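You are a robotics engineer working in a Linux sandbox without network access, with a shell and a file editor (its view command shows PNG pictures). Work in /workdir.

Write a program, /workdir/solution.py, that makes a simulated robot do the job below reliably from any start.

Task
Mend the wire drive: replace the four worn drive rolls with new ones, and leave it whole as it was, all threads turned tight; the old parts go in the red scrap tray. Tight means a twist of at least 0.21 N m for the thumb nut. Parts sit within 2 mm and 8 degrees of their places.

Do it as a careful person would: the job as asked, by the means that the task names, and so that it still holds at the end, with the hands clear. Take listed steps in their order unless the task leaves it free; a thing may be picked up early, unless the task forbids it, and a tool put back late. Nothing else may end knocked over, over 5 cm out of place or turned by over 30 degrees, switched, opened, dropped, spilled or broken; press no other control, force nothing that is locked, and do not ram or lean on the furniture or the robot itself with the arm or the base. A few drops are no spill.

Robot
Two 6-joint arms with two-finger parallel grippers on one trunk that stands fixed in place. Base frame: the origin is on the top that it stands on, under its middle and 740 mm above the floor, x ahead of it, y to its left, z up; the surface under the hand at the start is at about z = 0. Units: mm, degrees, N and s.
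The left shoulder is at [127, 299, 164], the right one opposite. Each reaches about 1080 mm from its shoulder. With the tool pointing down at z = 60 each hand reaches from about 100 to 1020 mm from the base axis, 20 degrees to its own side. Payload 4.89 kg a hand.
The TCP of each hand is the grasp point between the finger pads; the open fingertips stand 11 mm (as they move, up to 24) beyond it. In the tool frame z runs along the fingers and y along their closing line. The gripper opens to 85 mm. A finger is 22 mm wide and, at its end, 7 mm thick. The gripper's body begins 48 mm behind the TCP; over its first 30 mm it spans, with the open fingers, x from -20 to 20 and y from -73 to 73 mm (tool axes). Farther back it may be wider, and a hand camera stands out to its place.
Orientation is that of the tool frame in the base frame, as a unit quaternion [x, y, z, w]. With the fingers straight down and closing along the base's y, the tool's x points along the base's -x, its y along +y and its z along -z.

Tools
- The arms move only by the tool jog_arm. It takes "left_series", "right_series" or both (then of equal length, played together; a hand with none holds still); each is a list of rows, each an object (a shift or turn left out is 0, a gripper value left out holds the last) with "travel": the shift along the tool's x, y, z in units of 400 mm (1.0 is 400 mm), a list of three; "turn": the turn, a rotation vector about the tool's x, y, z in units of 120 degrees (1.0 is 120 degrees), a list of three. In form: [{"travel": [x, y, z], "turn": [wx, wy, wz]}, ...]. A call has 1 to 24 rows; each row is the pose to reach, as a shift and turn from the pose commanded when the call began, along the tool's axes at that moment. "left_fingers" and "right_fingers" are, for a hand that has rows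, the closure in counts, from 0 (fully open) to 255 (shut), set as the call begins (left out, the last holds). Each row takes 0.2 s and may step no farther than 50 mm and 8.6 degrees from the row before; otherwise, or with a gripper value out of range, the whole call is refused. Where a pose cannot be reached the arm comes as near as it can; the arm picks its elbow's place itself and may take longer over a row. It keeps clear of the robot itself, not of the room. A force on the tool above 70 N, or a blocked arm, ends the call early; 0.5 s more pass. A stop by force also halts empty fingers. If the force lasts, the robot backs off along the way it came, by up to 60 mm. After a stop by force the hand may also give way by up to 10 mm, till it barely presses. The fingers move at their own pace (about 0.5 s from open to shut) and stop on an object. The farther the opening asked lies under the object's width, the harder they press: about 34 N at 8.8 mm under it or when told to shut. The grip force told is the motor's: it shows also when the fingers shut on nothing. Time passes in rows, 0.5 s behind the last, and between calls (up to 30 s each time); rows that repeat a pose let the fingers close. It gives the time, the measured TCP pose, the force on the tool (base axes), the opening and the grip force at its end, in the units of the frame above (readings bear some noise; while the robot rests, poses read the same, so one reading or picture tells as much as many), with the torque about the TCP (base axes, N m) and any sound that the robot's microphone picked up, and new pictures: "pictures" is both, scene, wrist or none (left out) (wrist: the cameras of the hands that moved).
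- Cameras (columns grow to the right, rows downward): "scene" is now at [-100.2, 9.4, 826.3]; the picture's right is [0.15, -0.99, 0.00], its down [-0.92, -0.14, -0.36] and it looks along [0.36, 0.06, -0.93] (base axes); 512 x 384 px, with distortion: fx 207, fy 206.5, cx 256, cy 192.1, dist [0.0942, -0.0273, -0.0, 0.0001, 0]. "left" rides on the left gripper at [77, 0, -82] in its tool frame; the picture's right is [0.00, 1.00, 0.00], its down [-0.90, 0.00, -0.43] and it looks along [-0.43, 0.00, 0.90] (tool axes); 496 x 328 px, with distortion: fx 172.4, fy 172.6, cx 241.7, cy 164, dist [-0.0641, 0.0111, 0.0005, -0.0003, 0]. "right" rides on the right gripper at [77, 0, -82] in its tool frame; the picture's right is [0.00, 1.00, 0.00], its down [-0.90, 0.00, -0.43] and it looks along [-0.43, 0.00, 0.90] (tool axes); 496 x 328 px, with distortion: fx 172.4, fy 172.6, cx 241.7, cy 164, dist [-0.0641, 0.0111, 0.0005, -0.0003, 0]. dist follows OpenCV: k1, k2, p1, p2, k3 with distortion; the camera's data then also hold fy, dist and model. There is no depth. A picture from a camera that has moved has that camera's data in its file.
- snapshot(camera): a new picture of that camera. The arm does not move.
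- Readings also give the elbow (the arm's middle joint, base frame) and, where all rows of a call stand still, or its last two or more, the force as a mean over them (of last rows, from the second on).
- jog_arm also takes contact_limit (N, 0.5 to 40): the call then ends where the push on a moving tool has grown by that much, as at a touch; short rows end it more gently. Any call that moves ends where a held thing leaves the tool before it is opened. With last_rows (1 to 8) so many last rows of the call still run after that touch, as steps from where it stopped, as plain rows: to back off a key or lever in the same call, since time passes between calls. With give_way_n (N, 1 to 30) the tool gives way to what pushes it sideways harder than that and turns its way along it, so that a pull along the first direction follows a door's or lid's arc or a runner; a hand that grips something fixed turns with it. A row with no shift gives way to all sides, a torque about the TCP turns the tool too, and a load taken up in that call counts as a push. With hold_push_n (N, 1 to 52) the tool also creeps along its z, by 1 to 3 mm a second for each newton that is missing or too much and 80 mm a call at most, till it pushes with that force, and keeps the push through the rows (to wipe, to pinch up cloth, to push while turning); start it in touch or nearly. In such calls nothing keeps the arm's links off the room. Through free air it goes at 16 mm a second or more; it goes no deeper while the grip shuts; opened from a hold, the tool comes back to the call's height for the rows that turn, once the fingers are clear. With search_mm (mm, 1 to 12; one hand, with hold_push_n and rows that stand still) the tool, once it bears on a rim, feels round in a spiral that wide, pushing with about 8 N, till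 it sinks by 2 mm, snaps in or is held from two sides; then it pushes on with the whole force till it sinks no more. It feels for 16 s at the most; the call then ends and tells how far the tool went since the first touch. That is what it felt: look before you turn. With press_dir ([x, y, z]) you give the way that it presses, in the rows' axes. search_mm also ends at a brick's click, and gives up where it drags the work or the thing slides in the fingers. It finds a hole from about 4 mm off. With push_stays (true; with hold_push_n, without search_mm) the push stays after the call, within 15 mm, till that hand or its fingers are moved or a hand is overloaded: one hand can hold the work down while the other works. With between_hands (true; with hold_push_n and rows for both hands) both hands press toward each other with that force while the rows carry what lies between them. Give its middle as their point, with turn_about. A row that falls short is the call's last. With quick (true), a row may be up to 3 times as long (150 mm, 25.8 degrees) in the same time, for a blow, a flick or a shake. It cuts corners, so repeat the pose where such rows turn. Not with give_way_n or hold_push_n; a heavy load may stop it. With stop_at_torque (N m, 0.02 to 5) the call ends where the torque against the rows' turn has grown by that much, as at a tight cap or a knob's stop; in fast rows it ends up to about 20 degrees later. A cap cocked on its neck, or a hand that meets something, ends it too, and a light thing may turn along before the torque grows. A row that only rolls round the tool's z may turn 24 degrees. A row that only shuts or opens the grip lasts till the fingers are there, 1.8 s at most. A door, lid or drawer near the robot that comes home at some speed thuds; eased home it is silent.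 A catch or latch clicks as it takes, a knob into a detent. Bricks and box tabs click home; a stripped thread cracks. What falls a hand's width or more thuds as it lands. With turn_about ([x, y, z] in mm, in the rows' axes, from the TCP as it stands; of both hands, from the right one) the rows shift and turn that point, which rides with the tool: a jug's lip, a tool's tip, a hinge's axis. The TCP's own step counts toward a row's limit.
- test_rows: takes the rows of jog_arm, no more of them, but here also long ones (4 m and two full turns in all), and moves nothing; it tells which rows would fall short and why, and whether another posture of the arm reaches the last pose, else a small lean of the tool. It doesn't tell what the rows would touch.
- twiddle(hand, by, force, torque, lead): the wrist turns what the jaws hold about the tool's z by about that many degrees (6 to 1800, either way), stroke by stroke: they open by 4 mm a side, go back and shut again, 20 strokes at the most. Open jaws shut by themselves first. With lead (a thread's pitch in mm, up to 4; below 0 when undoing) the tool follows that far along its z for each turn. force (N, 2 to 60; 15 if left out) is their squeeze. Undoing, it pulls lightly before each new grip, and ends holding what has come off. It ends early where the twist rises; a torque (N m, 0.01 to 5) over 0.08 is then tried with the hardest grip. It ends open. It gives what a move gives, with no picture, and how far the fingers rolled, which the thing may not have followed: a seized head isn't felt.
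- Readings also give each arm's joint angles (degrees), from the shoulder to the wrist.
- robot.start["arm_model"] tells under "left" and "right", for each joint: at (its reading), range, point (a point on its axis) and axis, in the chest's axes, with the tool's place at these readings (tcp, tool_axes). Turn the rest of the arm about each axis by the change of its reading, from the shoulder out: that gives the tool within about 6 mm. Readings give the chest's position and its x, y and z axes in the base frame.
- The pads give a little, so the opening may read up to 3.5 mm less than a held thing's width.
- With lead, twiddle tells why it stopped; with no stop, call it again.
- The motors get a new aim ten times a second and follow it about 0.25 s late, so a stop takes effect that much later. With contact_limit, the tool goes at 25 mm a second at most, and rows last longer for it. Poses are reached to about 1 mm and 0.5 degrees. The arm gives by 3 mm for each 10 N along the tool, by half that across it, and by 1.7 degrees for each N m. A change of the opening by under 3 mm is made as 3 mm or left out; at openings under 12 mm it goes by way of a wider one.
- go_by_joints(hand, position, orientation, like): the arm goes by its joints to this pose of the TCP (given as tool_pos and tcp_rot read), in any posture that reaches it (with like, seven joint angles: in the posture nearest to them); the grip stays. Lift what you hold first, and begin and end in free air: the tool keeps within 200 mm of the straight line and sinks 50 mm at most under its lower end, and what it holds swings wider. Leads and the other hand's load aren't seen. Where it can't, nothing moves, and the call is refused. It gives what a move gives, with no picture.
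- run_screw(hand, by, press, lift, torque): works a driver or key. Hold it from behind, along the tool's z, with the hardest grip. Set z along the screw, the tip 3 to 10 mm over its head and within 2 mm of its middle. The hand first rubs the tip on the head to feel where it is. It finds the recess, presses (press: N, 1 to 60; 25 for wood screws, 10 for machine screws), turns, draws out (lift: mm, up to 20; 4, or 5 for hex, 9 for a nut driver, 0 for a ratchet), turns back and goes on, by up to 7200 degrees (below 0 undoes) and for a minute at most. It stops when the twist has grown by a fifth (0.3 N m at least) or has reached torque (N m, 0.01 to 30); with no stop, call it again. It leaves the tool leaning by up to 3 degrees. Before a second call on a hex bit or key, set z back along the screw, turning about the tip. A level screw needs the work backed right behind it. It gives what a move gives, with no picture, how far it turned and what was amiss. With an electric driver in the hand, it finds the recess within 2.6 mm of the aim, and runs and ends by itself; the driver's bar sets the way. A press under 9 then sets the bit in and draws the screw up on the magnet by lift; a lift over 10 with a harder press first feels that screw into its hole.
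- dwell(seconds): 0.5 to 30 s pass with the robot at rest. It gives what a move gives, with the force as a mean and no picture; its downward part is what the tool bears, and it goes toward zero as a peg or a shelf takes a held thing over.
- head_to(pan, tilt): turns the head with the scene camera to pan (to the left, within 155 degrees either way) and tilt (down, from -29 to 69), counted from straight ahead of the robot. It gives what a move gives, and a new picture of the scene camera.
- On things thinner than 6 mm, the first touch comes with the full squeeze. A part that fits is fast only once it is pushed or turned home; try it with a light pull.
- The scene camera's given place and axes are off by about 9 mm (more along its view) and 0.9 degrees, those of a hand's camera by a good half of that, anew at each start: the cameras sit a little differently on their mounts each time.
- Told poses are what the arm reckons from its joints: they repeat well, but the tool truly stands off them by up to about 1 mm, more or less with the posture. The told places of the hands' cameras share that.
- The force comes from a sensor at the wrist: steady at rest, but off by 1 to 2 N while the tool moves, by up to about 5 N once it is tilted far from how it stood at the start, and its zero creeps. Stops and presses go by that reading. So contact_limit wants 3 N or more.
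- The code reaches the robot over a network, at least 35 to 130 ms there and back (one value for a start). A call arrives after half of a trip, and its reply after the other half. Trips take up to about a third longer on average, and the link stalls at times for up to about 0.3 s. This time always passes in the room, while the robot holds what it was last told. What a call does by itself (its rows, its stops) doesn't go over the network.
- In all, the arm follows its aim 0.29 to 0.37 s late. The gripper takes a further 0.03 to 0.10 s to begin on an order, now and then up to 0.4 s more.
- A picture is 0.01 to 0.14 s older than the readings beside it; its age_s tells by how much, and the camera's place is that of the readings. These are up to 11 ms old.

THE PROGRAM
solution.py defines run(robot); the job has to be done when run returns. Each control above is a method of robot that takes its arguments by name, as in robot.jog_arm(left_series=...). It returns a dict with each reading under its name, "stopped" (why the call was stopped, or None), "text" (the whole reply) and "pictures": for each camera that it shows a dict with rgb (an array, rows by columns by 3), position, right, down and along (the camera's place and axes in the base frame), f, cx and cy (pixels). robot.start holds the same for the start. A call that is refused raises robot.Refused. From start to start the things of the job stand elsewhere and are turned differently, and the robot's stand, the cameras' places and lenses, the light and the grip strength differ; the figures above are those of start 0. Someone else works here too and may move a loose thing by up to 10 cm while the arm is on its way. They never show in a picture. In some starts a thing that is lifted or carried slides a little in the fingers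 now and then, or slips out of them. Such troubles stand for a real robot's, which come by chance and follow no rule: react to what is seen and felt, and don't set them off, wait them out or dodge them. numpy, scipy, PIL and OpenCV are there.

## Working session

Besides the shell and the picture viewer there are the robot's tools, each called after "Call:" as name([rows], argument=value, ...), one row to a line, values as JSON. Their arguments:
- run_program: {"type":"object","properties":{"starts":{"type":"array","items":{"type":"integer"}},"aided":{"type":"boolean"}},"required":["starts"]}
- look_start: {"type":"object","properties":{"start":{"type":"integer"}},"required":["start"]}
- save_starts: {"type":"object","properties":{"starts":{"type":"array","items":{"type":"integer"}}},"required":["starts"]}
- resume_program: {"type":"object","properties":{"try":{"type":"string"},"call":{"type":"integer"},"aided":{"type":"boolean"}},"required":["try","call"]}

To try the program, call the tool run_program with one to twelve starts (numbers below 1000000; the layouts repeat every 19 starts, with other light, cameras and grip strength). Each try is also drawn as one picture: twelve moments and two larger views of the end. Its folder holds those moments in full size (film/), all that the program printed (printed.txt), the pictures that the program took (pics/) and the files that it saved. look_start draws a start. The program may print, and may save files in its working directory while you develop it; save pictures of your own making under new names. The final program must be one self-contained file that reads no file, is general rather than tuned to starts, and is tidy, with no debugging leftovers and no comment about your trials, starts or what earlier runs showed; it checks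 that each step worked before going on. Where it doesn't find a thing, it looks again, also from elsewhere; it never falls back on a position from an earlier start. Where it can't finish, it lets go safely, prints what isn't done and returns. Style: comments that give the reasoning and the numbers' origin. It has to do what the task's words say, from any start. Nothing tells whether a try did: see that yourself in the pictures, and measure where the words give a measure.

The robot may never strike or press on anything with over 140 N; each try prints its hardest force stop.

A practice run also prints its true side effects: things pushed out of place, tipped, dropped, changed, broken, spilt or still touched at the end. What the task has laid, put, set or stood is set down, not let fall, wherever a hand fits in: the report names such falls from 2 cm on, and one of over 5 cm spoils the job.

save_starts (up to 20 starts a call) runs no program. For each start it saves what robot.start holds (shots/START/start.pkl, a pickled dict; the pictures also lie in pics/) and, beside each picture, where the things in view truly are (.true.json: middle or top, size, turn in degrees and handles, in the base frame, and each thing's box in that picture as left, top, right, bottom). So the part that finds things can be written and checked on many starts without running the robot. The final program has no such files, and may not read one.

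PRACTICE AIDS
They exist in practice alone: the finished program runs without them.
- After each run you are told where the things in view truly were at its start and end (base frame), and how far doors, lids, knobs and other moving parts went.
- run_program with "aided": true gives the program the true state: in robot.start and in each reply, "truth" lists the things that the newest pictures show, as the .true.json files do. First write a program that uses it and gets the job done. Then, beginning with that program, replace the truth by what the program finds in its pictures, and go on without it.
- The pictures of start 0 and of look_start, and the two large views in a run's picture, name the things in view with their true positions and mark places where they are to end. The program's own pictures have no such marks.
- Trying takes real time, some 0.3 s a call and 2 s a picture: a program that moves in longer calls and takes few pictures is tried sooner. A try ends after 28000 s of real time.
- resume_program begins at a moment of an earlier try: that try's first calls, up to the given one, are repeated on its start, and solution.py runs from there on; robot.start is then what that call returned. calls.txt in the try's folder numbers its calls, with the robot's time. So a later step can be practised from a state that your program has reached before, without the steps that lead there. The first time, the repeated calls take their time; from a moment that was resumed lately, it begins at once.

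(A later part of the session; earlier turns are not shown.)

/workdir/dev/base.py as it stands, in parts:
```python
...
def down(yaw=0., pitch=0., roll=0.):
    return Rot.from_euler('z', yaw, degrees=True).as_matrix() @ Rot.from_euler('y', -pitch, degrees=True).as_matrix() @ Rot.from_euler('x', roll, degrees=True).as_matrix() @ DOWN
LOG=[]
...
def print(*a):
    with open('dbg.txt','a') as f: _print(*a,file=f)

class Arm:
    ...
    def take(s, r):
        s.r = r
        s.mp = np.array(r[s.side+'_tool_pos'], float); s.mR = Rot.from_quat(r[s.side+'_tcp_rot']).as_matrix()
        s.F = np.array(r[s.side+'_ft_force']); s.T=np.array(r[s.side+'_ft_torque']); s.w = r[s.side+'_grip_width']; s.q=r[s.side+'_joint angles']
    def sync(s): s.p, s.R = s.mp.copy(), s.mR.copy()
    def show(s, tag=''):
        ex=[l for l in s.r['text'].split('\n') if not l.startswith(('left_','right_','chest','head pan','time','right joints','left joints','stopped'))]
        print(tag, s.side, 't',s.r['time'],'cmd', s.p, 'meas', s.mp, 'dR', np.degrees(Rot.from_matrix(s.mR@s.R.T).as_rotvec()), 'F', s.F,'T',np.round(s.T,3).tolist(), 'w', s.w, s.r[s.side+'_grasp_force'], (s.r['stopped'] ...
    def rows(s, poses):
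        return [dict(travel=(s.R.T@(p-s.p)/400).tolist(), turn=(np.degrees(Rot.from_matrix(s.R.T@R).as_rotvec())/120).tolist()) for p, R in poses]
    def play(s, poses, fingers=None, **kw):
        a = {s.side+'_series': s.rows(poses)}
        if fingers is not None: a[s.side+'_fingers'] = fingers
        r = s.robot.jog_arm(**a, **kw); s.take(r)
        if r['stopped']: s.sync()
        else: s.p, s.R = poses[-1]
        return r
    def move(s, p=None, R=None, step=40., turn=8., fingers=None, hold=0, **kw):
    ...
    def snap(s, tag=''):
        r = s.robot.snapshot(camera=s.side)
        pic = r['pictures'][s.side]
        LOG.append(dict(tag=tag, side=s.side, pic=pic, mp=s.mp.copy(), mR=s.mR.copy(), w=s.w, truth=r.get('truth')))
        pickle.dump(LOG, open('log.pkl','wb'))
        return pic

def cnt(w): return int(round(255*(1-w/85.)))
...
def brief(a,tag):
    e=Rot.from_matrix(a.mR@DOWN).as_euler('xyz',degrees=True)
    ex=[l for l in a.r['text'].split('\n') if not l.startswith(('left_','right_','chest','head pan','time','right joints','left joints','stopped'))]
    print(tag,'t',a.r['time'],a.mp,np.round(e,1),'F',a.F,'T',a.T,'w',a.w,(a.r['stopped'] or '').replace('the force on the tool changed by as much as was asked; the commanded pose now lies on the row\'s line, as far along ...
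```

```bash
cd /workdir; sed "s/\['stops so far.*//; s/stopped in row//; s/(right hand)//" runs/007_start0/dbg.txt | cut -c1-220; tail -1 runs/007_start0/calls.txt
```

```text
rest t 730.4 [229.1 157.6 134.1] [0.3 0.3 0.2] F [ 0.  -0.1 -1.3] T [0.02 0.01 0.02] w 40.0  
[0.5, 0, 0] 0 [ 0.3  0.4 -0.6]
[0.5, 0, 0] 0 [ 0.3  0.4 -0.5]
[0.5, 0, 0] 3 [ 0.3  0.4 -0.5]
[-0.5, 0, 0] 0 [ 0.2 -0.1  0.3]
[-0.5, 0, 0] 3 [ 0.3 -0.1  0. ]
[0, 0.5, 0] 0 [-0.2 -0.6  0. ]
[0, 0.5, 0] 3 [-0.2 -0.6  0. ]
[0, 0, 30] 0 [-0.2 -0.2 -0.1]
[0, 0, 30] 3 [-0.2 -0.1 -0.1]
[0, 0, 0] 0 [ 0.   0.1 -0.1]
[0, 0, 0] 0 [-0.1  0.   0.1]
[0, 0, 0] 0 [-0.1  0.   0. ]
[0, 0, 0] 5 [-0.1  0.   0. ]
[60, 0, 0] 5 [ 0.4  0.2 -0.1]
[0, 0, 0] 5 [ 0.5  0.1 -0.4]
[0, 60, 0] 5 [ 0.4  0.2 -0.7]
[0, 0, 0] 5 [ 0.2 -0.2 -0.7]
touch t 756.7 [231.6 158.  106.3] [-0.1 -0.1 11.6] F [ 0.  -0.1  1.5] T [0.02 0.02 0.02] w 40.0  7 : touch 
wiggle t 761.5 [232.5 157.8  97.2] [-0.3 -0.1 -6.9] F [ 0.7 -5.1  3.6] T [-0.02 -0.02  0.42] w 40.0  
press t 763.5 [232.3 157.6  96.5] [-0.3 -0.  -7.5] F [-2.  -8.9 17.7] T [-0.08  0.06  0.13] w 40.0  
open t 765.6 [232.3 157.5  96.5] [-0.3 -0.  -7.2] F [-0.2 -0.7  0.7] T [0.09 0.   0.03] w 50.0  
at plate t 774.6 [369.5 300.7  24. ] [-0.1 -0.6 90. ] F [ 0.  -0.4  0.8] T [0.06 0.03 0.03] w 69.9  
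grip t 776.0 [369.7 300.6  24.1] [-0.2 -0.5 90. ] F [ 0.3 -0.3  0.6] T [0.03 0.02 0.05] w 55.9  
over t 781.0 [249.2 120.4 129.3] [-0.1 -0.4 90. ] F [-0.3 -1.1 -1.9] T [ 0.16 -0.04  0.04] w 55.9  
   from t 782.8 [249.6 120.7 127.7] [-0.2  0.1 90. ] F [-0.3 -0.7 -1.7] T [ 0.1  -0.03  0.03] w 55.9  
0 0 0 t 786.8 [250.4 120.5 107.7] [-0.4 -0.4 90. ] F [-0.4  0.3 -1.3] T [ 0.15 -0.04  0.  ] w 55.9  16 : touch 
   from t 790.9 [251.4 119.9 127.8] [ 0.   0.2 90. ] F [-0.4 -1.2 -2.3] T [ 0.18 -0.03  0.  ] w 55.9  
1 0 0 t 794.8 [250.7 120.2 108.2] [ 0.  -0.3 89.8] F [ 0.   0.4 -2.3] T [0.16 0.02 0.04] w 55.9  16 : touch 
   from t 798.9 [249.1 119.6 127.9] [-0.1  0.1 89.9] F [ 0.2 -1.1 -2.3] T [0.16 0.03 0.01] w 55.9  
-1 0 0 t 802.8 [249.7 120.5 108.1] [-0.2 -0.3 89.8] F [ 0.6 -0.3 -1.8] T [0.1 0.  0. ] w 55.9  16 : touch 
   from t 806.9 [249.8 121.3 128.2] [-0.3  0.2 89.8] F [-0.3 -0.7 -2.7] T [ 0.12 -0.04  0.02] w 55.9  
0 1 0 t 810.8 [250.  121.3 108.2] [-0.2 -0.1 89.9] F [-0.1 -0.3 -1.1] T [ 0.23 -0.08 -0.01] w 55.9  16 : touch 
   from t 814.9 [250.3 119.1 127.9] [ 0.2  0.1 90.4] F [-0.4 -0.3 -2.2] T [ 0.05 -0.04  0.02] w 55.9  
0 -1 0 t 818.2 [249.9 120.7 111.6] [ 0.1 -0.2 90.2] F [-0.6  4.  -1.6] T [ 0.15 -0.1  -0.02] w 55.9  14 : touch 
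   from t 822.1 [251.3 119.3 128.1] [ 0.1  0.1 90.2] F [-0.4 -0.2 -2. ] T [ 0.04 -0.05  0.03] w 55.9  
2 0 0 t 826.1 [250.7 120.3 107.9] [ 0.2 -0.3 89.8] F [ 0.1  0.1 -1.4] T [0.11 0.04 0.04] w 55.9  16 : touch 
   from t 830.2 [248.3 119.7 128.1] [ 0.1  0.2 89.8] F [ 0.1 -0.5 -2.6] T [0.08 0.01 0.02] w 55.9  
-2 0 0 t 831.7 [248.3 120.6 127. ] [ 0.  -0.2 90. ] F [-0.5 -0.6 -2.1] T [ 0.07 -0.05  0.02] w 55.9  5 : touch 
   from t 834.8 [249.2 121.9 128.2] [ 0.  -0.2 90. ] F [-0.7 -1.3 -2.4] T [ 0.19 -0.11  0.02] w 55.9  
0 2 0 t 838.7 [249.8 121.5 108. ] [ 0.  -0.2 89.8] F [ 0.3 -0.8 -1.7] T [0.12 0.04 0.04] w 55.9  16 : touch 
   from t 842.8 [249.6 117.8 128.4] [ 0.  -0.2 90. ] F [-0.1 -0.6 -2.4] T [ 0.1  -0.01  0.02] w 55.9  
0 -2 0 t 844.4 [249.9 118.1 127.1] [ 0.  -0.2 90. ] F [-0.5 -0.5 -2.1] T [ 0.09 -0.05  0.02] w 55.9  5 : touch 
   from t 847.5 [250.6 120.1 128.3] [-0.2  0.3 91. ] F [-0.5 -0.5 -2.4] T [ 0.08 -0.08  0.03] w 55.9  
0 0 0.7 t 851.6 [250.2 120.9 108.2] [-0.2  0.  90.5] F [ 0.1  1.3 -1.8] T [ 0.11 -0.03 -0.26] w 55.9  16 : touch 
   from t 855.7 [250.4 120.1 127.9] [ 0.4 -0.1 89. ] F [-0.3 -0.8 -2.2] T [ 0.13 -0.03  0.01] w 55.9  
0 0 -0.7 t 857.3 [249.8 120.3 126.5] [ 0.5 -0.2 89.1] F [-0.6 -1.1 -2.5] T [0.14 0.02 0.07] w 55.9  5 : touch 
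   from t 860.4 [249.8 119.8 128.3] [-0.2 -0.2 91.3] F [-0.2 -0.4 -2. ] T [ 0.16 -0.04  0.01] w 55.9  
0 0 1.4 t 861.9 [249.8 120.  127. ] [-0.2 -0.5 91.1] F [-0.2 -0.8 -1. ] T [0.2  0.01 0.03] w 55.9  5 : touch 
   from t 865.0 [250.  120.  128.5] [ 0.2  0.1 88.5] F [ 0.5 -0.7 -2. ] T [0.1  0.09 0.01] w 55.9  
0 0 -1.4 t 866.5 [250.2 120.  126.9] [ 0.2 -0.5 88.5] F [-0.3 -0.7 -2. ] T [ 0.11 -0.05  0.02] w 55.9  5 : touch 
373 868.0 s snapshot
```

```bash
cd /workdir; sed -i "s/'left joints','stopped'))\]$/'left joints','stopped','stops so'))]/" dev/base.py; cat > dev/e7.py <<'E'
import time
def tw(a,**k):
    t=time.time()
    r=a.robot.twiddle(hand=a.side,**k); a.take(r); brief(a,'twiddle %s %.0fs'%(k,time.time()-t)); a.sync(); return r
def yawto(a,y):
    y0=a.q[0]-a.q[6]; n=int(abs(y-y0)/23)+1
    a.play([(a.p,down(t)) for t in np.linspace(y0,y,n+1)[1:]])
def run(robot):
    a = Arm(robot,'right')
    a.move([250.1,120.5,128],down(90),hold=2); a.move(a.p-[0,0,24],step=1.5,contact_limit=8); brief(a,'plate'); 
    a.move(fingers=cnt(70),hold=1); a.move([250,120,160]); a.sync()
    a.move([370,-80,160],down(0),fingers=cnt(44)); a.move([370,-80,70]); a.snap('nut'); a.move([370,-80,32],step=4,contact_limit=5); a.snap('nut')
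    a.move(fingers=255,hold=1); brief(a,'grip'); a.move([370,-80,160]); a.snap('nut held'); a.move([250,28,160]); a.snap('nut held')
    for dx,dy in [(0,0),(1,0),(-1,0),(2,0),(-2,0),(0,1),(0,-1),(0,2),(0,-2),(3,0),(-3,0),(0,0)]:
        a.sync(); a.move([250+dx,28+dy,139],down(),hold=1); p=a.mp.copy()
        a.move(a.p-[0,0,14],step=1,contact_limit=6); brief(a,f'{p[:2]}')
        if (dx,dy)==(0,0): a.snap('nut on')
        a.sync(); a.move([*a.p[:2],139],step=2,contact_limit=10)
        if a.r['stopped']: brief(a,'  held back')
    a.sync(); a.move([250,28,139],down(),hold=1); a.move(a.p-[0,0,14],step=1,contact_limit=6); brief(a,'on')
    for i in range(4):
        r=tw(a,by=1800,force=20,lead=1.25,torque=0.35)
        if r['stopped']: break
    a.snap('nut done')
    yawto(a,60); a.move([250,28,124],down(60)); a.move(fingers=255,hold=1); brief(a,'grip')
    for k in range(8):
        a.move(R=down(59-k),hold=2); brief(a,'tq')
        if abs(a.T[2])>0.45: break
    a.move(fingers=cnt(44),hold=1); a.snap('end')
E
cat dev/base.py dev/e7.py > solution.py
```

```text
(no output)
```

Call:
resume_program(try="007_start0", call=373, aided=true)

```text
start 0: the program ran to its end; ended at 1114 s after 71 calls; force stops 0; side effects: none; picture: runs/008_start0/film.png
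truly, at the start (base frame, mm): new drive roll middle [197.0, 342.0, 6.0], turned -4.0 degrees; new drive roll middle [107.0, 124.0, 6.0], turned -97.0 degrees; new drive roll middle [297.0, 377.0, 6.0], turned -66.0 degrees; new drive roll middle [141.0, 250.0, 6.0], turned -27.0 degrees; keeper plate middle [250.0, 120.0, 91.0], turned -90.0 degrees; thumb nut middle [250.0, 212.0, 104.0], turned -90.0 degrees; thumb nut middle [250.0, 28.0, 104.0], turned -90.0 degrees; worn drive roll middle [229.0, 158.0, 80.0], turned -90.0 degrees; worn drive roll middle [229.0, 82.0, 80.0], turned -90.0 degrees; worn drive roll middle [270.0, 158.0, 80.0], turned -90.0 degrees; worn drive roll middle [270.0, 82.0, 80.0], turned -90.0 degrees; red scrap tray top [183.0, -111.0, 4.0], turned -93.0 degrees; leaflet middle [516.0, 205.0, 133.0], turned -95.0 degrees; red scrap tray middle [183.0, -111.0, 15.0], turned -93.0 degrees
truly, at the end (base frame, mm): new drive roll middle [197.0, 342.0, 6.0], turned -4.0 degrees; new drive roll middle [107.0, 124.0, 6.0], turned -97.0 degrees; new drive roll middle [297.0, 377.0, 6.0], turned -66.0 degrees; new drive roll middle [229.0, 158.0, 80.0], turned -34.0 degrees; keeper plate middle [250.0, 120.0, 91.0], turned -91.0 degrees; thumb nut middle [390.0, -19.0, 9.0], turned 89.0 degrees; thumb nut middle [250.0, 28.0, 104.0], turned 4.0 degrees; worn drive roll middle [162.0, -146.0, 10.0], turned -91.0 degrees; worn drive roll middle [161.0, -85.0, 10.0], turned -90.0 degrees; worn drive roll middle [211.0, -144.0, 10.0], turned -91.0 degrees; worn drive roll middle [212.0, -82.0, 10.0], turned -91.0 degrees; red scrap tray top [183.0, -115.0, 4.0], turned -93.0 degrees; red scrap tray middle [183.0, -115.0, 15.0], turned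 -93.0 degrees; stop pin middle [240.0, -274.0, 30.0], turned 90.0 degrees; leaflet middle [516.0, 205.0, 133.0], turned -95.0 degrees; thick washer middle [177.0, -290.0, 4.0], turned 90.0 degrees
```

```bash
cd /workdir; sed "s/\['stops so far.*//; s/stopped in row//; s/(right hand)//" runs/008_start0/dbg.txt | cut -c1-320; tail -1 runs/008_start0/calls.txt; grep -n twiddle runs/008_start0/calls.txt
```

```text
plate t 873.3 [250.2 120.4 107.8] [ 0.  -0.3 89.6] F [ 0.2 -0.6 -1.6] T [0.08 0.04 0.01] w 55.9  16 : touch 
grip t 884.0 [370.3 -80.7  32.2] [0.  0.1 0.3] F [ 0.2 -0.1  1.1] T [0.03 0.04 0.02] w 30.0  
[250.5  27.3] t 890.0 [250.2  27.8 134.9] [-0.   0.1 -0.2] F [-0.4 -0.4  1.2] T [ 0.11 -0.02  0.02] w 30.0  6 : touch 
[251.1  27.8] t 894.5 [250.5  28.1 135.6] [-0.5  0.   0.3] F [-0.8 -1.   0.9] T [ 0.14 -0.07  0.  ] w 30.0  8 : touch 
[249.6  27.6] t 898.9 [249.8  27.7 135.3] [-0.   0.1 -0.2] F [ 0.1 -1.   1.4] T [ 0.15 -0.03  0.03] w 30.0  9 : touch 
[251.9  28.2] t 902.8 [250.8  27.9 136.8] [ 0.1 -0.2 -0.2] F [-2.6 -0.9 -0.3] T [0.01 0.03 0.02] w 30.0  6 : touch 
[247.6  27.3] t 906.1 [247.6  27.4 138.9] [0.  0.1 0.3] F [-0.1 -0.5  0.7] T [0.09 0.02 0.01] w 30.0  3 : touch 
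[249.4  29. ] t 909.8 [250.4  28.5 137.4] [ 0.   0.  -0.2] F [ 0.2 -1.   0.7] T [ 0.03 -0.08  0.03] w 30.0  6 : touch 
[249.6  27.1] t 913.5 [249.8  27.4 135.2] [-0.  -0.3  0.2] F [0.  0.5 1.3] T [ 0.04 -0.08  0.  ] w 30.0  6 : touch 
[249.1  29.9] t 917.2 [249.2  30.  138.7] [ 0.1  0.1 -0.3] F [ 0.  -0.8  1.1] T [0.12 0.02 0.03] w 30.0  5 : touch 
[250.1  25.6] t 920.9 [250.4  27.1 135.5] [0.3 0.1 0.2] F [-0.1  3.3  0.7] T [0.23 0.   0.01] w 30.0  6 : touch 
[252.5  27.9] t 924.6 [252.3  28.  138.1] [0.1 0.1 0.2] F [-1.2 -1.4  1.1] T [ 0.2  -0.07  0.01] w 30.0  5 : touch 
[246.7  27.8] t 928.1 [247.   27.8 138.8] [ 0.1  0.2 -0.3] F [ 0.  -0.5  0.5] T [0.09 0.03 0.01] w 30.0  5 : touch 
[249.7  28.3] t 932.1 [250.1  27.9 135.1] [ 0.1 -0.2  0.1] F [-0.2 -1.1  1.4] T [ 0.13 -0.01  0.03] w 30.0  8 : touch 
on t 936.4 [250.1  27.9 135.4] [ 0.1 -0.2  0.1] F [-0.7 -1.   1.2] T [ 0.14 -0.07  0.03] w 30.0  8 : touch 
twiddle {'by': 1800, 'force': 20, 'lead': 1.25, 'torque': 0.35} 43s t 999.5 [250.1  27.9 131.3] [   0.6   -0.  -100.3] F [ 0.1 -0.5  0.5] T [0.07 0.05 0.  ] w 44.8  ['fingers rolled: 1000.0', 'strokes: 7']
twiddle {'by': 1800, 'force': 20, 'lead': 1.25, 'torque': 0.35} 53s t 1062.8 [250.3  27.3 128.7] [   0.     0.  -100.6] F [-0.2 -1.1  0.7] T [0.13 0.   0.01] w 44.8  ['fingers rolled: 900.0', 'strokes: 6']
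twiddle {'by': 1800, 'force': 20, 'lead': 1.25, 'torque': 0.35} 35s t 1098.5 [250.   27.9 127.2] [  0.1   0.  -39.8] F [ 0.4 -0.9  0.5] T [0.13 0.07 0.01] w 45.1 the twist at the wrist rose to the torque asked for ['fingers rolled: 306.0', 'strokes: 4']
grip t 1102.9 [250.1  27.6 123.9] [ 0.  -0.2 60. ] F [ 0.1 -2.2  1.8] T [ 0.37  0.32 -0.13] w 30.0  
tq t 1104.2 [250.2  27.6 123.8] [-0.  -0.3 59.3] F [ 0.4 -1.8  1.3] T [ 0.   -0.17  0.15] w 30.0  
tq t 1105.5 [250.2  27.8 123.8] [-0.1 -0.1 58.4] F [ 1.1 -5.3  2.7] T [ 0.17  0.21 -0.01] w 29.7  
tq t 1106.7 [250.3  27.7 123.8] [-0.1 -0.1 57.4] F [ 1.  -1.9  1.5] T [0.21 0.2  0.05] w 29.7  
tq t 1108.0 [250.3  27.7 123.7] [ 0.1 -0.1 56.5] F [-0.1 -0.7  0.9] T [ 0.01 -0.33  0.08] w 29.7  
tq t 1109.2 [250.3  27.6 123.7] [ 0.3 -0.  55.3] F [ 0.6 -2.3  2.3] T [0.2  0.22 0.03] w 29.7  
tq t 1110.5 [250.3  27.6 123.7] [ 0.2  0.2 54.4] F [ 0.  -2.   1.6] T [0.19 0.17 0.01] w 29.7  
tq t 1111.7 [250.2  27.6 123.6] [-0.  -0.3 53.3] F [-1.   0.1  1.1] T [ 0.16 -0.03  0.12] w 29.7  
tq t 1113.0 [250.2  27.6 123.6] [ 0.  -0.3 52.2] F [ 0.  -0.8  0.9] T [ 0.29  0.26 -0.01] w 29.2  
444 1114.5 s snapshot
36:36 129.8 s twiddle
38:38 205.2 s twiddle
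39:39 236.6 s twiddle
54:54 323.0 s twiddle
55:55 385.1 s twiddle
56:56 431.4 s twiddle
428:428 999.5 s twiddle
429:429 1062.8 s twiddle
430:430 1098.5 s twiddle
```

```bash
cd /workdir; sed -n 1,8p dev/e7.py | head -7 >> dev/base.py; cat > dev/e8.py <<'E'
def nut(a): return [(t['centre'],t['yaw']) for t in a.r.get('truth',[]) if t['name']=='thumb nut' and t['centre'][2]>50]
def run(robot):
    a = Arm(robot,'right'); y=a.q[0]-a.q[6]
    a.snap(); a.move(hold=2); brief(a,'open %s'%nut(a))
    a.move(fingers=cnt(24),hold=2); brief(a,'grip %s'%nut(a)); print([k for k in a.r if 'left' not in k])
    for k in range(1,16):
        a.move(R=down(y-2*k),hold=2,pictures='wrist'); brief(a,'tq %s'%nut(a))
        if abs(a.T[2])>0.6: break
    a.move(fingers=255,hold=2); brief(a,'hard')
    a.play([(a.p,down(y-2*k+j)) for j in range(1,24)],stop_at_torque=0.2); brief(a,'back'); y=a.q[0]-a.q[6]
    for k in range(1,12):
        a.move(R=down(y+3*k),hold=2,pictures='wrist'); brief(a,'back %s'%nut(a))
E
cat dev/base.py dev/e8.py > solution.py
```

```text
(no output)
```

Call:
resume_program(try="008_start0", call=430, aided=true)

```text
start 0: the program ran to its end; ended at 1137 s after 31 calls; force stops 0; side effects: wd nut1 is still touched; picture: runs/009_start0/film.png
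truly, at the start (base frame, mm): new drive roll middle [197.0, 342.0, 6.0], turned -4.0 degrees; new drive roll middle [107.0, 124.0, 6.0], turned -97.0 degrees; new drive roll middle [297.0, 377.0, 6.0], turned -66.0 degrees; new drive roll middle [141.0, 250.0, 6.0], turned -27.0 degrees; keeper plate middle [250.0, 120.0, 91.0], turned -90.0 degrees; thumb nut middle [250.0, 212.0, 104.0], turned -90.0 degrees; thumb nut middle [250.0, 28.0, 104.0], turned -90.0 degrees; worn drive roll middle [229.0, 158.0, 80.0], turned -90.0 degrees; worn drive roll middle [229.0, 82.0, 80.0], turned -90.0 degrees; worn drive roll middle [270.0, 158.0, 80.0], turned -90.0 degrees; worn drive roll middle [270.0, 82.0, 80.0], turned -90.0 degrees; red scrap tray top [183.0, -111.0, 4.0], turned -93.0 degrees; leaflet middle [516.0, 205.0, 133.0], turned -95.0 degrees; red scrap tray middle [183.0, -111.0, 15.0], turned -93.0 degrees
truly, at the end (base frame, mm): new drive roll middle [197.0, 342.0, 6.0], turned -4.0 degrees; new drive roll middle [107.0, 124.0, 6.0], turned -97.0 degrees; new drive roll middle [297.0, 377.0, 6.0], turned -66.0 degrees; new drive roll middle [229.0, 158.0, 80.0], turned -34.0 degrees; keeper plate middle [250.0, 120.0, 91.0], turned -91.0 degrees; thumb nut middle [390.0, -19.0, 9.0], turned 89.0 degrees; thumb nut middle [250.0, 28.0, 104.0], turned 36.0 degrees; worn drive roll middle [162.0, -146.0, 10.0], turned -91.0 degrees; worn drive roll middle [161.0, -85.0, 10.0], turned -90.0 degrees; worn drive roll middle [211.0, -144.0, 10.0], turned -91.0 degrees; worn drive roll middle [212.0, -82.0, 10.0], turned -91.0 degrees; red scrap tray top [183.0, -115.0, 4.0], turned -93.0 degrees; red scrap tray middle [183.0, -115.0, 15.0], turned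 -93.0 degrees; leaflet middle [516.0, 205.0, 133.0], turned -95.0 degrees; stop pin middle [240.0, -274.0, 30.0], turned 90.0 degrees; thick washer middle [177.0, -290.0, 4.0], turned 90.0 degrees
```

```bash
cd /workdir; sed "s/\['stops so far.*//; s/stopped in row//; s/(right hand)//" runs/009_start0/dbg.txt | cut -c1-420
```

```text
open [([250.0, 28.0, 104.0], 4.0)] t 1099.8 [250.   27.9 127.2] [  0.1   0.  -39.8] F [ 0.2 -0.9  0.5] T [0.13 0.04 0.01] w 45.1  
grip [([250.0, 28.0, 104.0], 4.0)] t 1101.3 [250.   27.9 127.3] [  0.1   0.  -39.8] F [-0.4 -1.3  2.5] T [ 0.01  0.02 -0.01] w 29.2  
['stopped', 'text', 'time', 'right_tool_pos', 'right_tcp_rot', 'right_ft_force', 'right_mean force', 'right_ft_torque', 'right_grip_width', 'right_grasp_force', 'right_joint angles', 'right_elbow', "right joints allow a turn about the tool's z of", 'chest position', 'chest axes', 'head pan, tilt', 'stops so far', 'truth', 'pictures']
tq [([250.0, 28.0, 104.0], 4.0)] t 1102.5 [250.   28.  127.3] [  0.1   0.  -41.4] F [-0.7 -0.7  1.2] T [ 0.07 -0.04  0.19] w 28.9  
tq [([250.0, 28.0, 104.0], 4.0)] t 1103.8 [250.   28.  127.3] [  0.1   0.  -43.1] F [-1.1 -1.5  2.7] T [ 0.05 -0.05  0.3 ] w 29.2  
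tq [([250.0, 28.0, 104.0], 4.0)] t 1105.1 [249.9  28.1 127.3] [  0.1   0.1 -45.2] F [-0.8 -1.3  1.8] T [ 0.16 -0.04  0.27] w 29.2  
tq [([250.0, 28.0, 104.0], 4.0)] t 1106.3 [249.9  28.1 127.3] [  0.1   0.2 -47.4] F [1.  0.4 0.4] T [0.07 0.11 0.21] w 29.7  
tq [([250.0, 28.0, 104.0], 3.0)] t 1107.6 [249.9  28.2 127.2] [  0.1   0.2 -49.3] F [-0.5 -1.9  2.2] T [0.14 0.04 0.25] w 29.7  
tq [([250.0, 28.0, 104.0], 3.0)] t 1108.9 [249.9  28.3 127.2] [ -0.    0.1 -51.2] F [0.9 0.9 0.8] T [0.08 0.02 0.21] w 29.7  
tq [([250.0, 28.0, 104.0], 3.0)] t 1110.2 [249.9  28.3 127.2] [ -0.1   0.1 -53.4] F [ 0.2 -0.8  1.8] T [0.03 0.13 0.22] w 30.0  
tq [([250.0, 28.0, 104.0], 3.0)] t 1111.4 [249.9  28.4 127.2] [ -0.1   0.1 -55.2] F [1.1 1.1 0.8] T [0.03 0.06 0.17] w 30.0  
tq [([250.0, 28.0, 104.0], 3.0)] t 1112.7 [250.   28.3 127.2] [ -0.1   0.1 -57.5] F [ 0.6 -0.7  0.7] T [0.06 0.07 0.18] w 30.0  
tq [([250.0, 28.0, 104.0], 3.0)] t 1114.0 [249.9  28.4 127.2] [ -0.1   0.1 -59.5] F [-0.2 -1.3  0.4] T [ 0.21 -0.03  0.19] w 30.0  
tq [([250.0, 28.0, 104.0], 3.0)] t 1115.2 [250.1  28.  127.2] [  0.1   0.2 -61.3] F [ 0.  -0.8  0.6] T [0.13 0.07 0.13] w 30.0  
tq [([250.0, 28.0, 104.0], 3.0)] t 1116.5 [250.1  28.1 127.2] [  0.1   0.2 -63.3] F [-0.3 -1.5  0.8] T [ 0.2 -0.1  0.1] w 29.7  
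tq [([250.0, 28.0, 104.0], 3.0)] t 1117.7 [250.1  28.1 127.2] [  0.1   0.2 -65.7] F [ 0.7 -0.7  0.7] T [0.1  0.1  0.09] w 29.7  
tq [([250.0, 28.0, 104.0], 3.0)] t 1119.0 [250.1  28.1 127.2] [  0.1   0.2 -67.6] F [ 0.4 -0.5  0.8] T [ 0.15 -0.02  0.06] w 29.7  
tq [([250.0, 28.0, 104.0], 3.0)] t 1120.3 [250.1  28.2 127.2] [  0.1   0.2 -69.5] F [ 0.4 -0.5  1. ] T [0.12 0.01 0.03] w 29.2  
hard t 1121.8 [250.1  28.2 127.2] [  0.1   0.2 -69.6] F [-1.4 -2.8  4.1] T [ 0.12 -0.08  0.02] w 29.2  
back t 1122.8 [250.1  28.2 127.2] [  0.1   0.2 -69.2] F [ 0.2 -0.8  1.4] T [0.11 0.16 0.11] w 29.2  3 : the torque grew by the amount asked; the commanded pose is now the measured one 
back [([250.0, 28.0, 104.0], 5.0)] t 1124.1 [250.1  28.2 127.2] [  0.1   0.2 -67.3] F [0.4 1.1 0.8] T [-0.08  0.11 -0.3 ] w 29.2  
back [([250.0, 28.0, 104.0], 8.0)] t 1125.3 [250.1  28.2 127.2] [  0.    0.2 -64.1] F [ 0.4 -0.1  1. ] T [ 0.21 -0.04 -0.27] w 29.2  
back [([250.0, 28.0, 104.0], 11.0)] t 1126.6 [250.1  28.2 127.2] [  0.    0.2 -61.2] F [-1.9 -2.4  2.6] T [ 0.15 -0.2  -0.15] w 29.2  
back [([250.0, 28.0, 104.0], 15.0)] t 1127.9 [250.1  28.2 127.2] [ -0.1   0.2 -57.8] F [-1.8 -2.7  3.1] T [ 0.07  0.   -0.14] w 29.2  
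back [([250.0, 28.0, 104.0], 17.0)] t 1129.1 [250.1  28.1 127.2] [ -0.1   0.2 -54.8] F [-0.7 -0.7  0.6] T [ 0.09 -0.05 -0.12] w 29.2  
back [([250.0, 28.0, 104.0], 21.0)] t 1130.4 [250.1  28.1 127.2] [ -0.1   0.2 -51.7] F [-0.4  0.1  0.3] T [ 0.   -0.07 -0.09] w 29.2  
back [([250.0, 28.0, 104.0], 24.0)] t 1131.6 [250.   28.1 127.2] [ -0.1   0.2 -48.8] F [-1.  -0.7  0.7] T [ 0.08 -0.08 -0.07] w 29.2  
back [([250.0, 28.0, 104.0], 27.0)] t 1132.9 [250.   28.1 127.2] [ -0.1   0.2 -45.7] F [-0.5 -0.3  0.7] T [ 0.05 -0.1  -0.05] w 29.2  
back [([250.0, 28.0, 104.0], 30.0)] t 1134.2 [250.   28.1 127.2] [ -0.2   0.2 -42.7] F [-0.5 -1.2  1.8] T [ 0.07  0.02 -0.06] w 29.2  
back [([250.0, 28.0, 104.0], 33.0)] t 1135.4 [250.   28.1 127.2] [ -0.1   0.1 -39.7] F [-0.8 -1.6  1.5] T [ 0.16  0.01 -0.03] w 29.2  
back [([250.0, 28.0, 104.0], 36.0)] t 1136.7 [249.9  28.1 127.2] [ -0.1   0.1 -36.5] F [-0.1 -1.   0.5] T [ 0.12 -0.01 -0.03] w 29.2  
```

```bash
cd /workdir; cat > dev/e9.py <<'E'
def cyl(side,phi,d,z):
    sg = 1 if side=='left' else -1
    a=np.radians(phi)
    return np.array([60+d*np.cos(a)+134*np.sin(a), sg*(420+d*np.sin(a)-134*np.cos(a)), z])
def yawof(a): return (a.q[0]-a.q[6])*(1 if a.side=='right' else -1)
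def go(a,p,yaw,**k):
    a.sync(); y0=yawof(a); p=np.array(p,float); n=int(max(np.linalg.norm(p-a.p)/45,abs(yaw-y0)/7.5))+1
    poses=[(a.p+(p-a.p)*t,down(y0+(yaw-y0)*t)) for t in np.linspace(0,1,n+1)[1:]]+[(p,down(yaw))]
    for i in range(0,len(poses),24):
        r=a.play(poses[i:i+24],**k)
        if 'out of reach' in r['text'] or r['stopped']: brief(a,'SHORT %s %s'%(p,yaw)); a.sync(); return False
    return True
def swing(a,phi,d,z,yaw):
    sg = 1 if a.side=='left' else -1; a.sync(); y0=yawof(a)
    v=np.array([a.p[0]-60, sg*a.p[1]-420]); d0=np.sqrt(v@v-134**2); phi0=np.degrees(np.arctan2(v[1],v[0])+np.arctan2(134,d0))
    a.play([(cyl(a.side,phi0+(phi-phi0)*t,d0+(d-d0)*t,a.p[2]+(z-a.p[2])*t),down(y0+(yaw-y0)*t)) for t in np.linspace(0,1,21)[1:]]); brief(a,'swing '+a.side)
def run(robot):
    H=dict(left=Arm(robot,'left'),right=Arm(robot,'right'))
    for s,sg in (('left',1),('right',-1)):
        a=H[s]; a.move([*a.p[:2],480]); swing(a,-90,110,690,-90*sg)
    r=robot.head_to(pan=0,tilt=66); LOG.append(dict(tag='scene',side='scene',pic=r['pictures']['scene'],truth=r['truth']))
    T=r['truth']; X,Y=[t for t in T if t['name']=='keeper plate'][0]['centre'][:2]
    rolls=[t['centre'][:2] for t in T if t['name']=='new drive roll']
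    tray=[t for t in T if t['name']=='red scrap tray' and 'centre' in t]
    for s,sg in (('left',1),('right',-1)):
        a=H[s]; swing(a,-25,280,450,0)
        go(a,[X+77,Y,330],0); a.snap('high')
        for yaw,cy,z in [(0,0,230),(0,0,150),(90*sg,-60*sg,150),(-90*sg,60*sg,150),(-180*sg,0,150)]:
            go(a,[X+77*np.cos(np.radians(yaw)),Y+cy+77*np.sin(np.radians(yaw)),z],yaw); a.snap('cal')
        go(a,[X,Y,330],0)
        for p,yaw in [((300,Y+220,330),0),((300,Y-200,330),0),((420,Y+100,330),0)]:
            go(a,p,yaw); a.snap('survey')
        go(a,[X,Y,200],0)
        if tray and s=='left':
            c=tray[0]['centre']; go(a,[c[0]+50,c[1],150],0); a.snap('tray'); go(a,[X,Y,200],0)
        for c in rolls:
            rr=np.hypot(c[0]-60,c[1]-420*sg)
            if (s=='left' and rr>270) or (s=='right' and c[0]<330 and rr<860):
                yaw=0 if c[0]>230 else (-90*sg)
                if go(a,[*c,150],yaw,fingers=cnt(56)): a.snap('roll high')
                if go(a,[*c,70],yaw): a.snap('roll low')
                go(a,[*c,150],yaw); go(a,[X,Y,200],0)
        if Y==120 and X==300:
            a.sync()
            for ang in ([10,-30,-60,-80] if s=='left' else [30,80]):
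                for rr in ([170,190,210,230,250] if abs(ang)<=60 else [210,250] if s=='left' else [700,730,880,900,915]):
                    o=[]
                    for yaw in (-90,0,90):
                        c=np.array([60+rr*np.cos(np.radians(ang)),420*sg+rr*np.sin(np.radians(ang))])
                        t=robot.test_rows(**{s+'_series':a.rows([(np.r_[c,150],down(yaw)),(np.r_[c,23],down(yaw))])})
                        print('T',s,ang,rr,yaw,{k:v for k,v in t.items() if k not in('truth','pictures','stopped')} if (ang,rr,yaw) in[(10,170,0),(10,250,0)] else t['text'].replace('\n','|'))
        if s=='left': go(a,cyl(s,-25,280,450),0); swing(a,-90,110,690,-90*sg)
E
cat dev/base.py dev/e9.py > solution.py
```

```text
(no output)
```

Call:
run_program(starts=[2,6,7,13,18,5], aided=true)

```text
start 2: the program ran to its end; ended at 146 s after 83 calls; force stops 0; side effects: none; picture: runs/010_start2/film.png
truly, at the start (base frame, mm): new drive roll middle [198.0, 262.0, 6.0], turned -127.0 degrees; new drive roll middle [450.0, 327.0, 6.0], turned 68.0 degrees; new drive roll middle [287.0, 304.0, 6.0], turned -165.0 degrees; new drive roll middle [179.0, 159.0, 6.0], turned 89.0 degrees; keeper plate middle [300.0, 70.0, 91.0], turned -90.0 degrees; thumb nut middle [300.0, 162.0, 104.0], turned -90.0 degrees; thumb nut middle [300.0, -22.0, 104.0], turned -90.0 degrees; worn drive roll middle [279.0, 108.0, 80.0], turned -90.0 degrees; worn drive roll middle [279.0, 32.0, 80.0], turned -90.0 degrees; worn drive roll middle [320.0, 108.0, 80.0], turned -90.0 degrees; worn drive roll middle [320.0, 32.0, 80.0], turned -90.0 degrees; red scrap tray top [307.0, -184.0, 4.0], turned -109.0 degrees; leaflet middle [563.0, 4.0, 133.0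], turned -85.0 degrees; red scrap tray middle [307.0, -184.0, 15.0], turned -109.0 degrees
truly, at the end (base frame, mm): new drive roll middle [198.0, 262.0, 6.0], turned -127.0 degrees; new drive roll middle [450.0, 327.0, 6.0], turned 68.0 degrees; new drive roll middle [287.0, 304.0, 6.0], turned -165.0 degrees; new drive roll middle [179.0, 159.0, 6.0], turned 89.0 degrees; keeper plate middle [300.0, 70.0, 91.0], turned -90.0 degrees; thumb nut middle [300.0, 162.0, 104.0], turned -90.0 degrees; thumb nut middle [300.0, -22.0, 104.0], turned -90.0 degrees; worn drive roll middle [279.0, 108.0, 80.0], turned -90.0 degrees; worn drive roll middle [279.0, 32.0, 80.0], turned -90.0 degrees; worn drive roll middle [320.0, 108.0, 80.0], turned -90.0 degrees; worn drive roll middle [320.0, 32.0, 80.0], turned -90.0 degrees; red scrap tray top [307.0, -184.0, 4.0], turned -109.0 degrees; leaflet middle [563.0, 4.0, 133.0], turned -85.0 degrees; red scrap tray middle [307.0, -184.0, 15.0], turned -109.0 degrees; stop pin middle [290.0, -324.0, 30.0], turned 90.0 degrees

start 6: the program crashed; ended at 2 s after 2 calls; force stops 0; side effects: none; picture: runs/010_start6/film.png
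truly, at the start (base frame, mm): new drive roll middle [296.0, 447.0, 6.0], turned 170.0 degrees; new drive roll middle [490.0, 385.0, 6.0], turned -150.0 degrees; new drive roll middle [335.0, 303.0, 6.0], turned -90.0 degrees; new drive roll middle [129.0, 166.0, 6.0], turned -122.0 degrees; keeper plate middle [300.0, 120.0, 91.0], turned -90.0 degrees; thumb nut middle [300.0, 212.0, 104.0], turned -90.0 degrees; thumb nut middle [300.0, 28.0, 104.0], turned -90.0 degrees; worn drive roll middle [279.0, 158.0, 80.0], turned -90.0 degrees; worn drive roll middle [279.0, 82.0, 80.0], turned -90.0 degrees; worn drive roll middle [320.0, 158.0, 80.0], turned -90.0 degrees; worn drive roll middle [320.0, 82.0, 80.0], turned -90.0 degrees; red scrap tray top [254.0, -97.0, 4.0], turned -78.0 degrees; leaflet middle [528.0, 110.0, 133.0], turned -87.0 degrees; red scrap tray middle [254.0, -97.0, 15.0], turned -78.0 degrees; stop pin middle [290.0, -274.0, 30.0], turned 90.0 degrees
truly, at the end (base frame, mm): new drive roll middle [296.0, 447.0, 6.0], turned 170.0 degrees; new drive roll middle [490.0, 385.0, 6.0], turned -150.0 degrees; new drive roll middle [335.0, 303.0, 6.0], turned -90.0 degrees; new drive roll middle [129.0, 166.0, 6.0], turned -122.0 degrees; keeper plate middle [300.0, 120.0, 91.0], turned -90.0 degrees; thumb nut middle [300.0, 212.0, 104.0], turned -90.0 degrees; thumb nut middle [300.0, 28.0, 104.0], turned -90.0 degrees; worn drive roll middle [279.0, 158.0, 80.0], turned -90.0 degrees; worn drive roll middle [279.0, 82.0, 80.0], turned -90.0 degrees; worn drive roll middle [320.0, 158.0, 80.0], turned -90.0 degrees; worn drive roll middle [320.0, 82.0, 80.0], turned -90.0 degrees; red scrap tray top [254.0, -97.0, 4.0], turned -78.0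 degrees; leaflet middle [528.0, 110.0, 133.0], turned -87.0 degrees; red scrap tray middle [254.0, -97.0, 15.0], turned -78.0 degrees; stop pin middle [290.0, -274.0, 30.0], turned 90.0 degrees
Traceback (most recent call last):
  File "solution.py", line 87, in run
    a=H[s]; a.move([*a.p[:2],480]); swing(a,-90,110,690,-90*sg)
                                    ~~~~~^^^^^^^^^^^^^^^^^^^^^^
  File "solution.py", line 83, in swing
    a.play([(cyl(a.side,phi0+(phi-phi0)*t,d0+(d-d0)*t,a.p[2]+(z-a.p[2])*t),down(y0+(yaw-y0)*t)) for t in np.linspace(0,1,21)[1:]]); brief(a,'swing '+a.side)
    ~~~~~~^^^^^^^^^^^^^^^^^^^^^^^^^^^^^^^^^^^^^^^^^^^^^^^^^^^^^^^^^^^^^^^^^^^^^^^^^^^^^^^^^^^^^^^^^^^^^^^^^^^^^^^^^^^^^^^^^^^^^^^^
  File "solution.py", line 29, in play
    r = s.robot.jog_arm(**a, **kw); s.take(r)
Refused: row 1 steps farther than a row can; nothing moved

start 7: the program ran to its end; ended at 118 s after 87 calls; force stops 0; side effects: none; picture: runs/010_start7/film.png
truly, at the start (base frame, mm): new drive roll middle [329.0, 203.0, 6.0], turned -1.0 degrees; new drive roll middle [436.0, 142.0, 6.0], turned 179.0 degrees; new drive roll middle [446.0, 71.0, 6.0], turned -146.0 degrees; new drive roll middle [107.0, 39.0, 6.0], turned -125.0 degrees; keeper plate middle [300.0, -30.0, 91.0], turned -90.0 degrees; thumb nut middle [300.0, 62.0, 104.0], turned -90.0 degrees; thumb nut middle [300.0, -122.0, 104.0], turned -90.0 degrees; worn drive roll middle [279.0, 8.0, 80.0], turned -90.0 degrees; worn drive roll middle [279.0, -68.0, 80.0], turned -90.0 degrees; worn drive roll middle [320.0, 8.0, 80.0], turned -90.0 degrees; worn drive roll middle [320.0, -68.0, 80.0], turned -90.0 degrees; red scrap tray top [311.0, -261.0, 4.0], turned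 -116.0 degrees; leaflet middle [599.0, -71.0, 133.0], turned -94.0 degrees; red scrap tray middle [311.0, -261.0, 15.0], turned -116.0 degrees; corner block middle [482.0, -455.0, 22.0], turned -90.0 degrees; corner block middle [377.0, -455.0, 22.0], turned -90.0 degrees
truly, at the end (base frame, mm): new drive roll middle [329.0, 203.0, 6.0], turned -1.0 degrees; new drive roll middle [436.0, 142.0, 6.0], turned 179.0 degrees; new drive roll middle [446.0, 71.0, 6.0], turned -146.0 degrees; new drive roll middle [107.0, 39.0, 6.0], turned -125.0 degrees; keeper plate middle [300.0, -30.0, 91.0], turned -90.0 degrees; thumb nut middle [300.0, 62.0, 104.0], turned -90.0 degrees; thumb nut middle [300.0, -122.0, 104.0], turned -90.0 degrees; worn drive roll middle [279.0, 8.0, 80.0], turned -90.0 degrees; worn drive roll middle [279.0, -68.0, 80.0], turned -90.0 degrees; worn drive roll middle [320.0, 8.0, 80.0], turned -90.0 degrees; worn drive roll middle [320.0, -68.0, 80.0], turned -90.0 degrees; red scrap tray top [311.0, -261.0, 4.0], turned -116.0 degrees; red scrap tray middle [311.0, -261.0, 15.0], turned -116.0 degrees; leaflet middle [599.0, -71.0, 133.0], turned -94.0 degrees; stop pin middle [290.0, -424.0, 30.0], turned 90.0 degrees

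start 13: the program crashed; ended at 1 s after 2 calls; force stops 0; side effects: none; picture: runs/010_start13/film.png
truly, at the start (base frame, mm): new drive roll middle [213.0, 310.0, 6.0], turned -86.0 degrees; new drive roll middle [122.0, 219.0, 6.0], turned -159.0 degrees; new drive roll middle [230.0, 413.0, 6.0], turned -149.0 degrees; new drive roll middle [104.0, 298.0, 6.0], turned 170.0 degrees; keeper plate middle [250.0, 120.0, 91.0], turned -90.0 degrees; thumb nut middle [250.0, 212.0, 104.0], turned -90.0 degrees; thumb nut middle [250.0, 28.0, 104.0], turned -90.0 degrees; worn drive roll middle [229.0, 158.0, 80.0], turned -90.0 degrees; worn drive roll middle [229.0, 82.0, 80.0], turned -90.0 degrees; worn drive roll middle [270.0, 158.0, 80.0], turned -90.0 degrees; worn drive roll middle [270.0, 82.0, 80.0], turned -90.0 degrees; red scrap tray top [284.0, -131.0, 4.0], turned -117.0 degrees; leaflet middle [561.0, 245.0, 133.0], turned -94.0 degrees
truly, at the end (base frame, mm): new drive roll middle [213.0, 310.0, 6.0], turned -86.0 degrees; new drive roll middle [122.0, 219.0, 6.0], turned -159.0 degrees; new drive roll middle [230.0, 413.0, 6.0], turned -149.0 degrees; new drive roll middle [104.0, 298.0, 6.0], turned 170.0 degrees; keeper plate middle [250.0, 120.0, 91.0], turned -90.0 degrees; thumb nut middle [250.0, 212.0, 104.0], turned -90.0 degrees; thumb nut middle [250.0, 28.0, 104.0], turned -90.0 degrees; worn drive roll middle [229.0, 158.0, 80.0], turned -90.0 degrees; worn drive roll middle [229.0, 82.0, 80.0], turned -90.0 degrees; worn drive roll middle [270.0, 158.0, 80.0], turned -90.0 degrees; worn drive roll middle [270.0, 82.0, 80.0], turned -90.0 degrees; red scrap tray top [284.0, -131.0, 4.0], turned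 -117.0 degrees; leaflet middle [561.0, 245.0, 133.0], turned -94.0 degrees
Traceback (most recent call last):
  File "solution.py", line 87, in run
    a=H[s]; a.move([*a.p[:2],480]); swing(a,-90,110,690,-90*sg)
                                    ~~~~~^^^^^^^^^^^^^^^^^^^^^^
  File "solution.py", line 83, in swing
    a.play([(cyl(a.side,phi0+(phi-phi0)*t,d0+(d-d0)*t,a.p[2]+(z-a.p[2])*t),down(y0+(yaw-y0)*t)) for t in np.linspace(0,1,21)[1:]]); brief(a,'swing '+a.side)
    ~~~~~~^^^^^^^^^^^^^^^^^^^^^^^^^^^^^^^^^^^^^^^^^^^^^^^^^^^^^^^^^^^^^^^^^^^^^^^^^^^^^^^^^^^^^^^^^^^^^^^^^^^^^^^^^^^^^^^^^^^^^^^^
  File "solution.py", line 29, in play
    r = s.robot.jog_arm(**a, **kw); s.take(r)
Refused: row 1 steps farther than a row can; nothing moved

start 18: the program crashed; ended at 7 s after 4 calls; force stops 0; side effects: none; picture: runs/010_start18/film.png
truly, at the start (base frame, mm): new drive roll middle [293.0, 262.0, 6.0], turned -63.0 degrees; new drive roll middle [402.0, 180.0, 6.0], turned 146.0 degrees; new drive roll middle [142.0, 169.0, 6.0], turned -30.0 degrees; new drive roll middle [251.0, 187.0, 6.0], turned -16.0 degrees; keeper plate middle [250.0, -80.0, 91.0], turned -90.0 degrees; thumb nut middle [250.0, 12.0, 104.0], turned -90.0 degrees; thumb nut middle [250.0, -172.0, 104.0], turned -90.0 degrees; worn drive roll middle [230.0, -42.0, 80.0], turned -90.0 degrees; worn drive roll middle [230.0, -118.0, 80.0], turned -90.0 degrees; red scrap tray top [260.0, -326.0, 4.0], turned -113.0 degrees; leaflet middle [547.0, -111.0, 133.0], turned -90.0 degrees; corner block middle [432.0, -505.0, 22.0], turned -90.0 degrees; corner block middle [327.0, -505.0, 22.0], turned -90.0 degrees; corner block middle [432.0, -610.0, 22.0], turned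 -90.0 degrees; red scrap tray middle [260.0, -326.0, 15.0], turned -113.0 degrees; corner block middle [327.0, -610.0, 22.0], turned -90.0 degrees
truly, at the end (base frame, mm): new drive roll middle [293.0, 262.0, 6.0], turned -63.0 degrees; new drive roll middle [402.0, 180.0, 6.0], turned 146.0 degrees; new drive roll middle [142.0, 169.0, 6.0], turned -30.0 degrees; new drive roll middle [251.0, 187.0, 6.0], turned -16.0 degrees; keeper plate middle [250.0, -80.0, 91.0], turned -90.0 degrees; thumb nut middle [250.0, 12.0, 104.0], turned -90.0 degrees; thumb nut middle [250.0, -172.0, 104.0], turned -90.0 degrees; worn drive roll middle [230.0, -42.0, 80.0], turned -90.0 degrees; worn drive roll middle [230.0, -118.0, 80.0], turned -90.0 degrees; worn drive roll middle [271.0, -42.0, 80.0], turned -90.0 degrees; worn drive roll middle [271.0, -118.0, 80.0], turned -90.0 degrees; red scrap tray top [260.0, -326.0, 4.0], turned -113.0 degrees
Traceback (most recent call last):
  File "solution.py", line 87, in run
    a=H[s]; a.move([*a.p[:2],480]); swing(a,-90,110,690,-90*sg)
                                    ~~~~~^^^^^^^^^^^^^^^^^^^^^^
  File "solution.py", line 83, in swing
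    a.play([(cyl(a.side,phi0+(phi-phi0)*t,d0+(d-d0)*t,a.p[2]+(z-a.p[2])*t),down(y0+(yaw-y0)*t)) for t in np.linspace(0,1,21)[1:]]); brief(a,'swing '+a.side)
    ~~~~~~^^^^^^^^^^^^^^^^^^^^^^^^^^^^^^^^^^^^^^^^^^^^^^^^^^^^^^^^^^^^^^^^^^^^^^^^^^^^^^^^^^^^^^^^^^^^^^^^^^^^^^^^^^^^^^^^^^^^^^^^
  File "solution.py", line 29, in play
    r = s.robot.jog_arm(**a, **kw); s.take(r)
Refused: row 1 steps farther than a row can; nothing moved

start 5: the program crashed; ended at 7 s after 4 calls; force stops 0; side effects: none; picture: runs/010_start5/film.png
truly, at the start (base frame, mm): new drive roll middle [215.0, -38.0, 6.0], turned -71.0 degrees; new drive roll middle [403.0, 153.0, 6.0], turned 111.0 degrees; new drive roll middle [156.0, 224.0, 6.0], turned -99.0 degrees; new drive roll middle [178.0, 82.0, 6.0], turned 82.0 degrees; keeper plate middle [300.0, -30.0, 91.0], turned -90.0 degrees; thumb nut middle [300.0, 62.0, 104.0], turned -90.0 degrees; thumb nut middle [300.0, -122.0, 104.0], turned -90.0 degrees; worn drive roll middle [279.0, 8.0, 80.0], turned -90.0 degrees; worn drive roll middle [279.0, -68.0, 80.0], turned -90.0 degrees; worn drive roll middle [320.0, 8.0, 80.0], turned -90.0 degrees; worn drive roll middle [320.0, -68.0, 80.0], turned -90.0 degrees; red scrap tray top [278.0, -289.0, 4.0], turned -98.0 degrees; corner block middle [482.0, -455.0, 22.0], turned -90.0 degrees; leaflet middle [577.0, -139.0, 133.0], turned -93.0 degrees; corner block middle [482.0, -560.0, 22.0], turned -90.0 degrees; corner block middle [377.0, -455.0, 22.0], turned -90.0 degrees
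truly, at the end (base frame, mm): new drive roll middle [215.0, -38.0, 6.0], turned -71.0 degrees; new drive roll middle [403.0, 153.0, 6.0], turned 111.0 degrees; new drive roll middle [156.0, 224.0, 6.0], turned -99.0 degrees; new drive roll middle [178.0, 82.0, 6.0], turned 82.0 degrees; keeper plate middle [300.0, -30.0, 91.0], turned -90.0 degrees; thumb nut middle [300.0, 62.0, 104.0], turned -90.0 degrees; thumb nut middle [300.0, -122.0, 104.0], turned -90.0 degrees; worn drive roll middle [279.0, 8.0, 80.0], turned -90.0 degrees; worn drive roll middle [279.0, -68.0, 80.0], turned -90.0 degrees; worn drive roll middle [320.0, 8.0, 80.0], turned -90.0 degrees; worn drive roll middle [320.0, -68.0, 80.0], turned -90.0 degrees; red scrap tray top [278.0, -289.0, 4.0], turned -98.0 degrees
Traceback (most recent call last):
  File "solution.py", line 87, in run
    a=H[s]; a.move([*a.p[:2],480]); swing(a,-90,110,690,-90*sg)
                                    ~~~~~^^^^^^^^^^^^^^^^^^^^^^
  File "solution.py", line 83, in swing
    a.play([(cyl(a.side,phi0+(phi-phi0)*t,d0+(d-d0)*t,a.p[2]+(z-a.p[2])*t),down(y0+(yaw-y0)*t)) for t in np.linspace(0,1,21)[1:]]); brief(a,'swing '+a.side)
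    ~~~~~~^^^^^^^^^^^^^^^^^^^^^^^^^^^^^^^^^^^^^^^^^^^^^^^^^^^^^^^^^^^^^^^^^^^^^^^^^^^^^^^^^^^^^^^^^^^^^^^^^^^^^^^^^^^^^^^^^^^^^^^^
  File "solution.py", line 29, in play
    r = s.robot.jog_arm(**a, **kw); s.take(r)
Refused: row 1 steps farther than a row can; nothing moved
```

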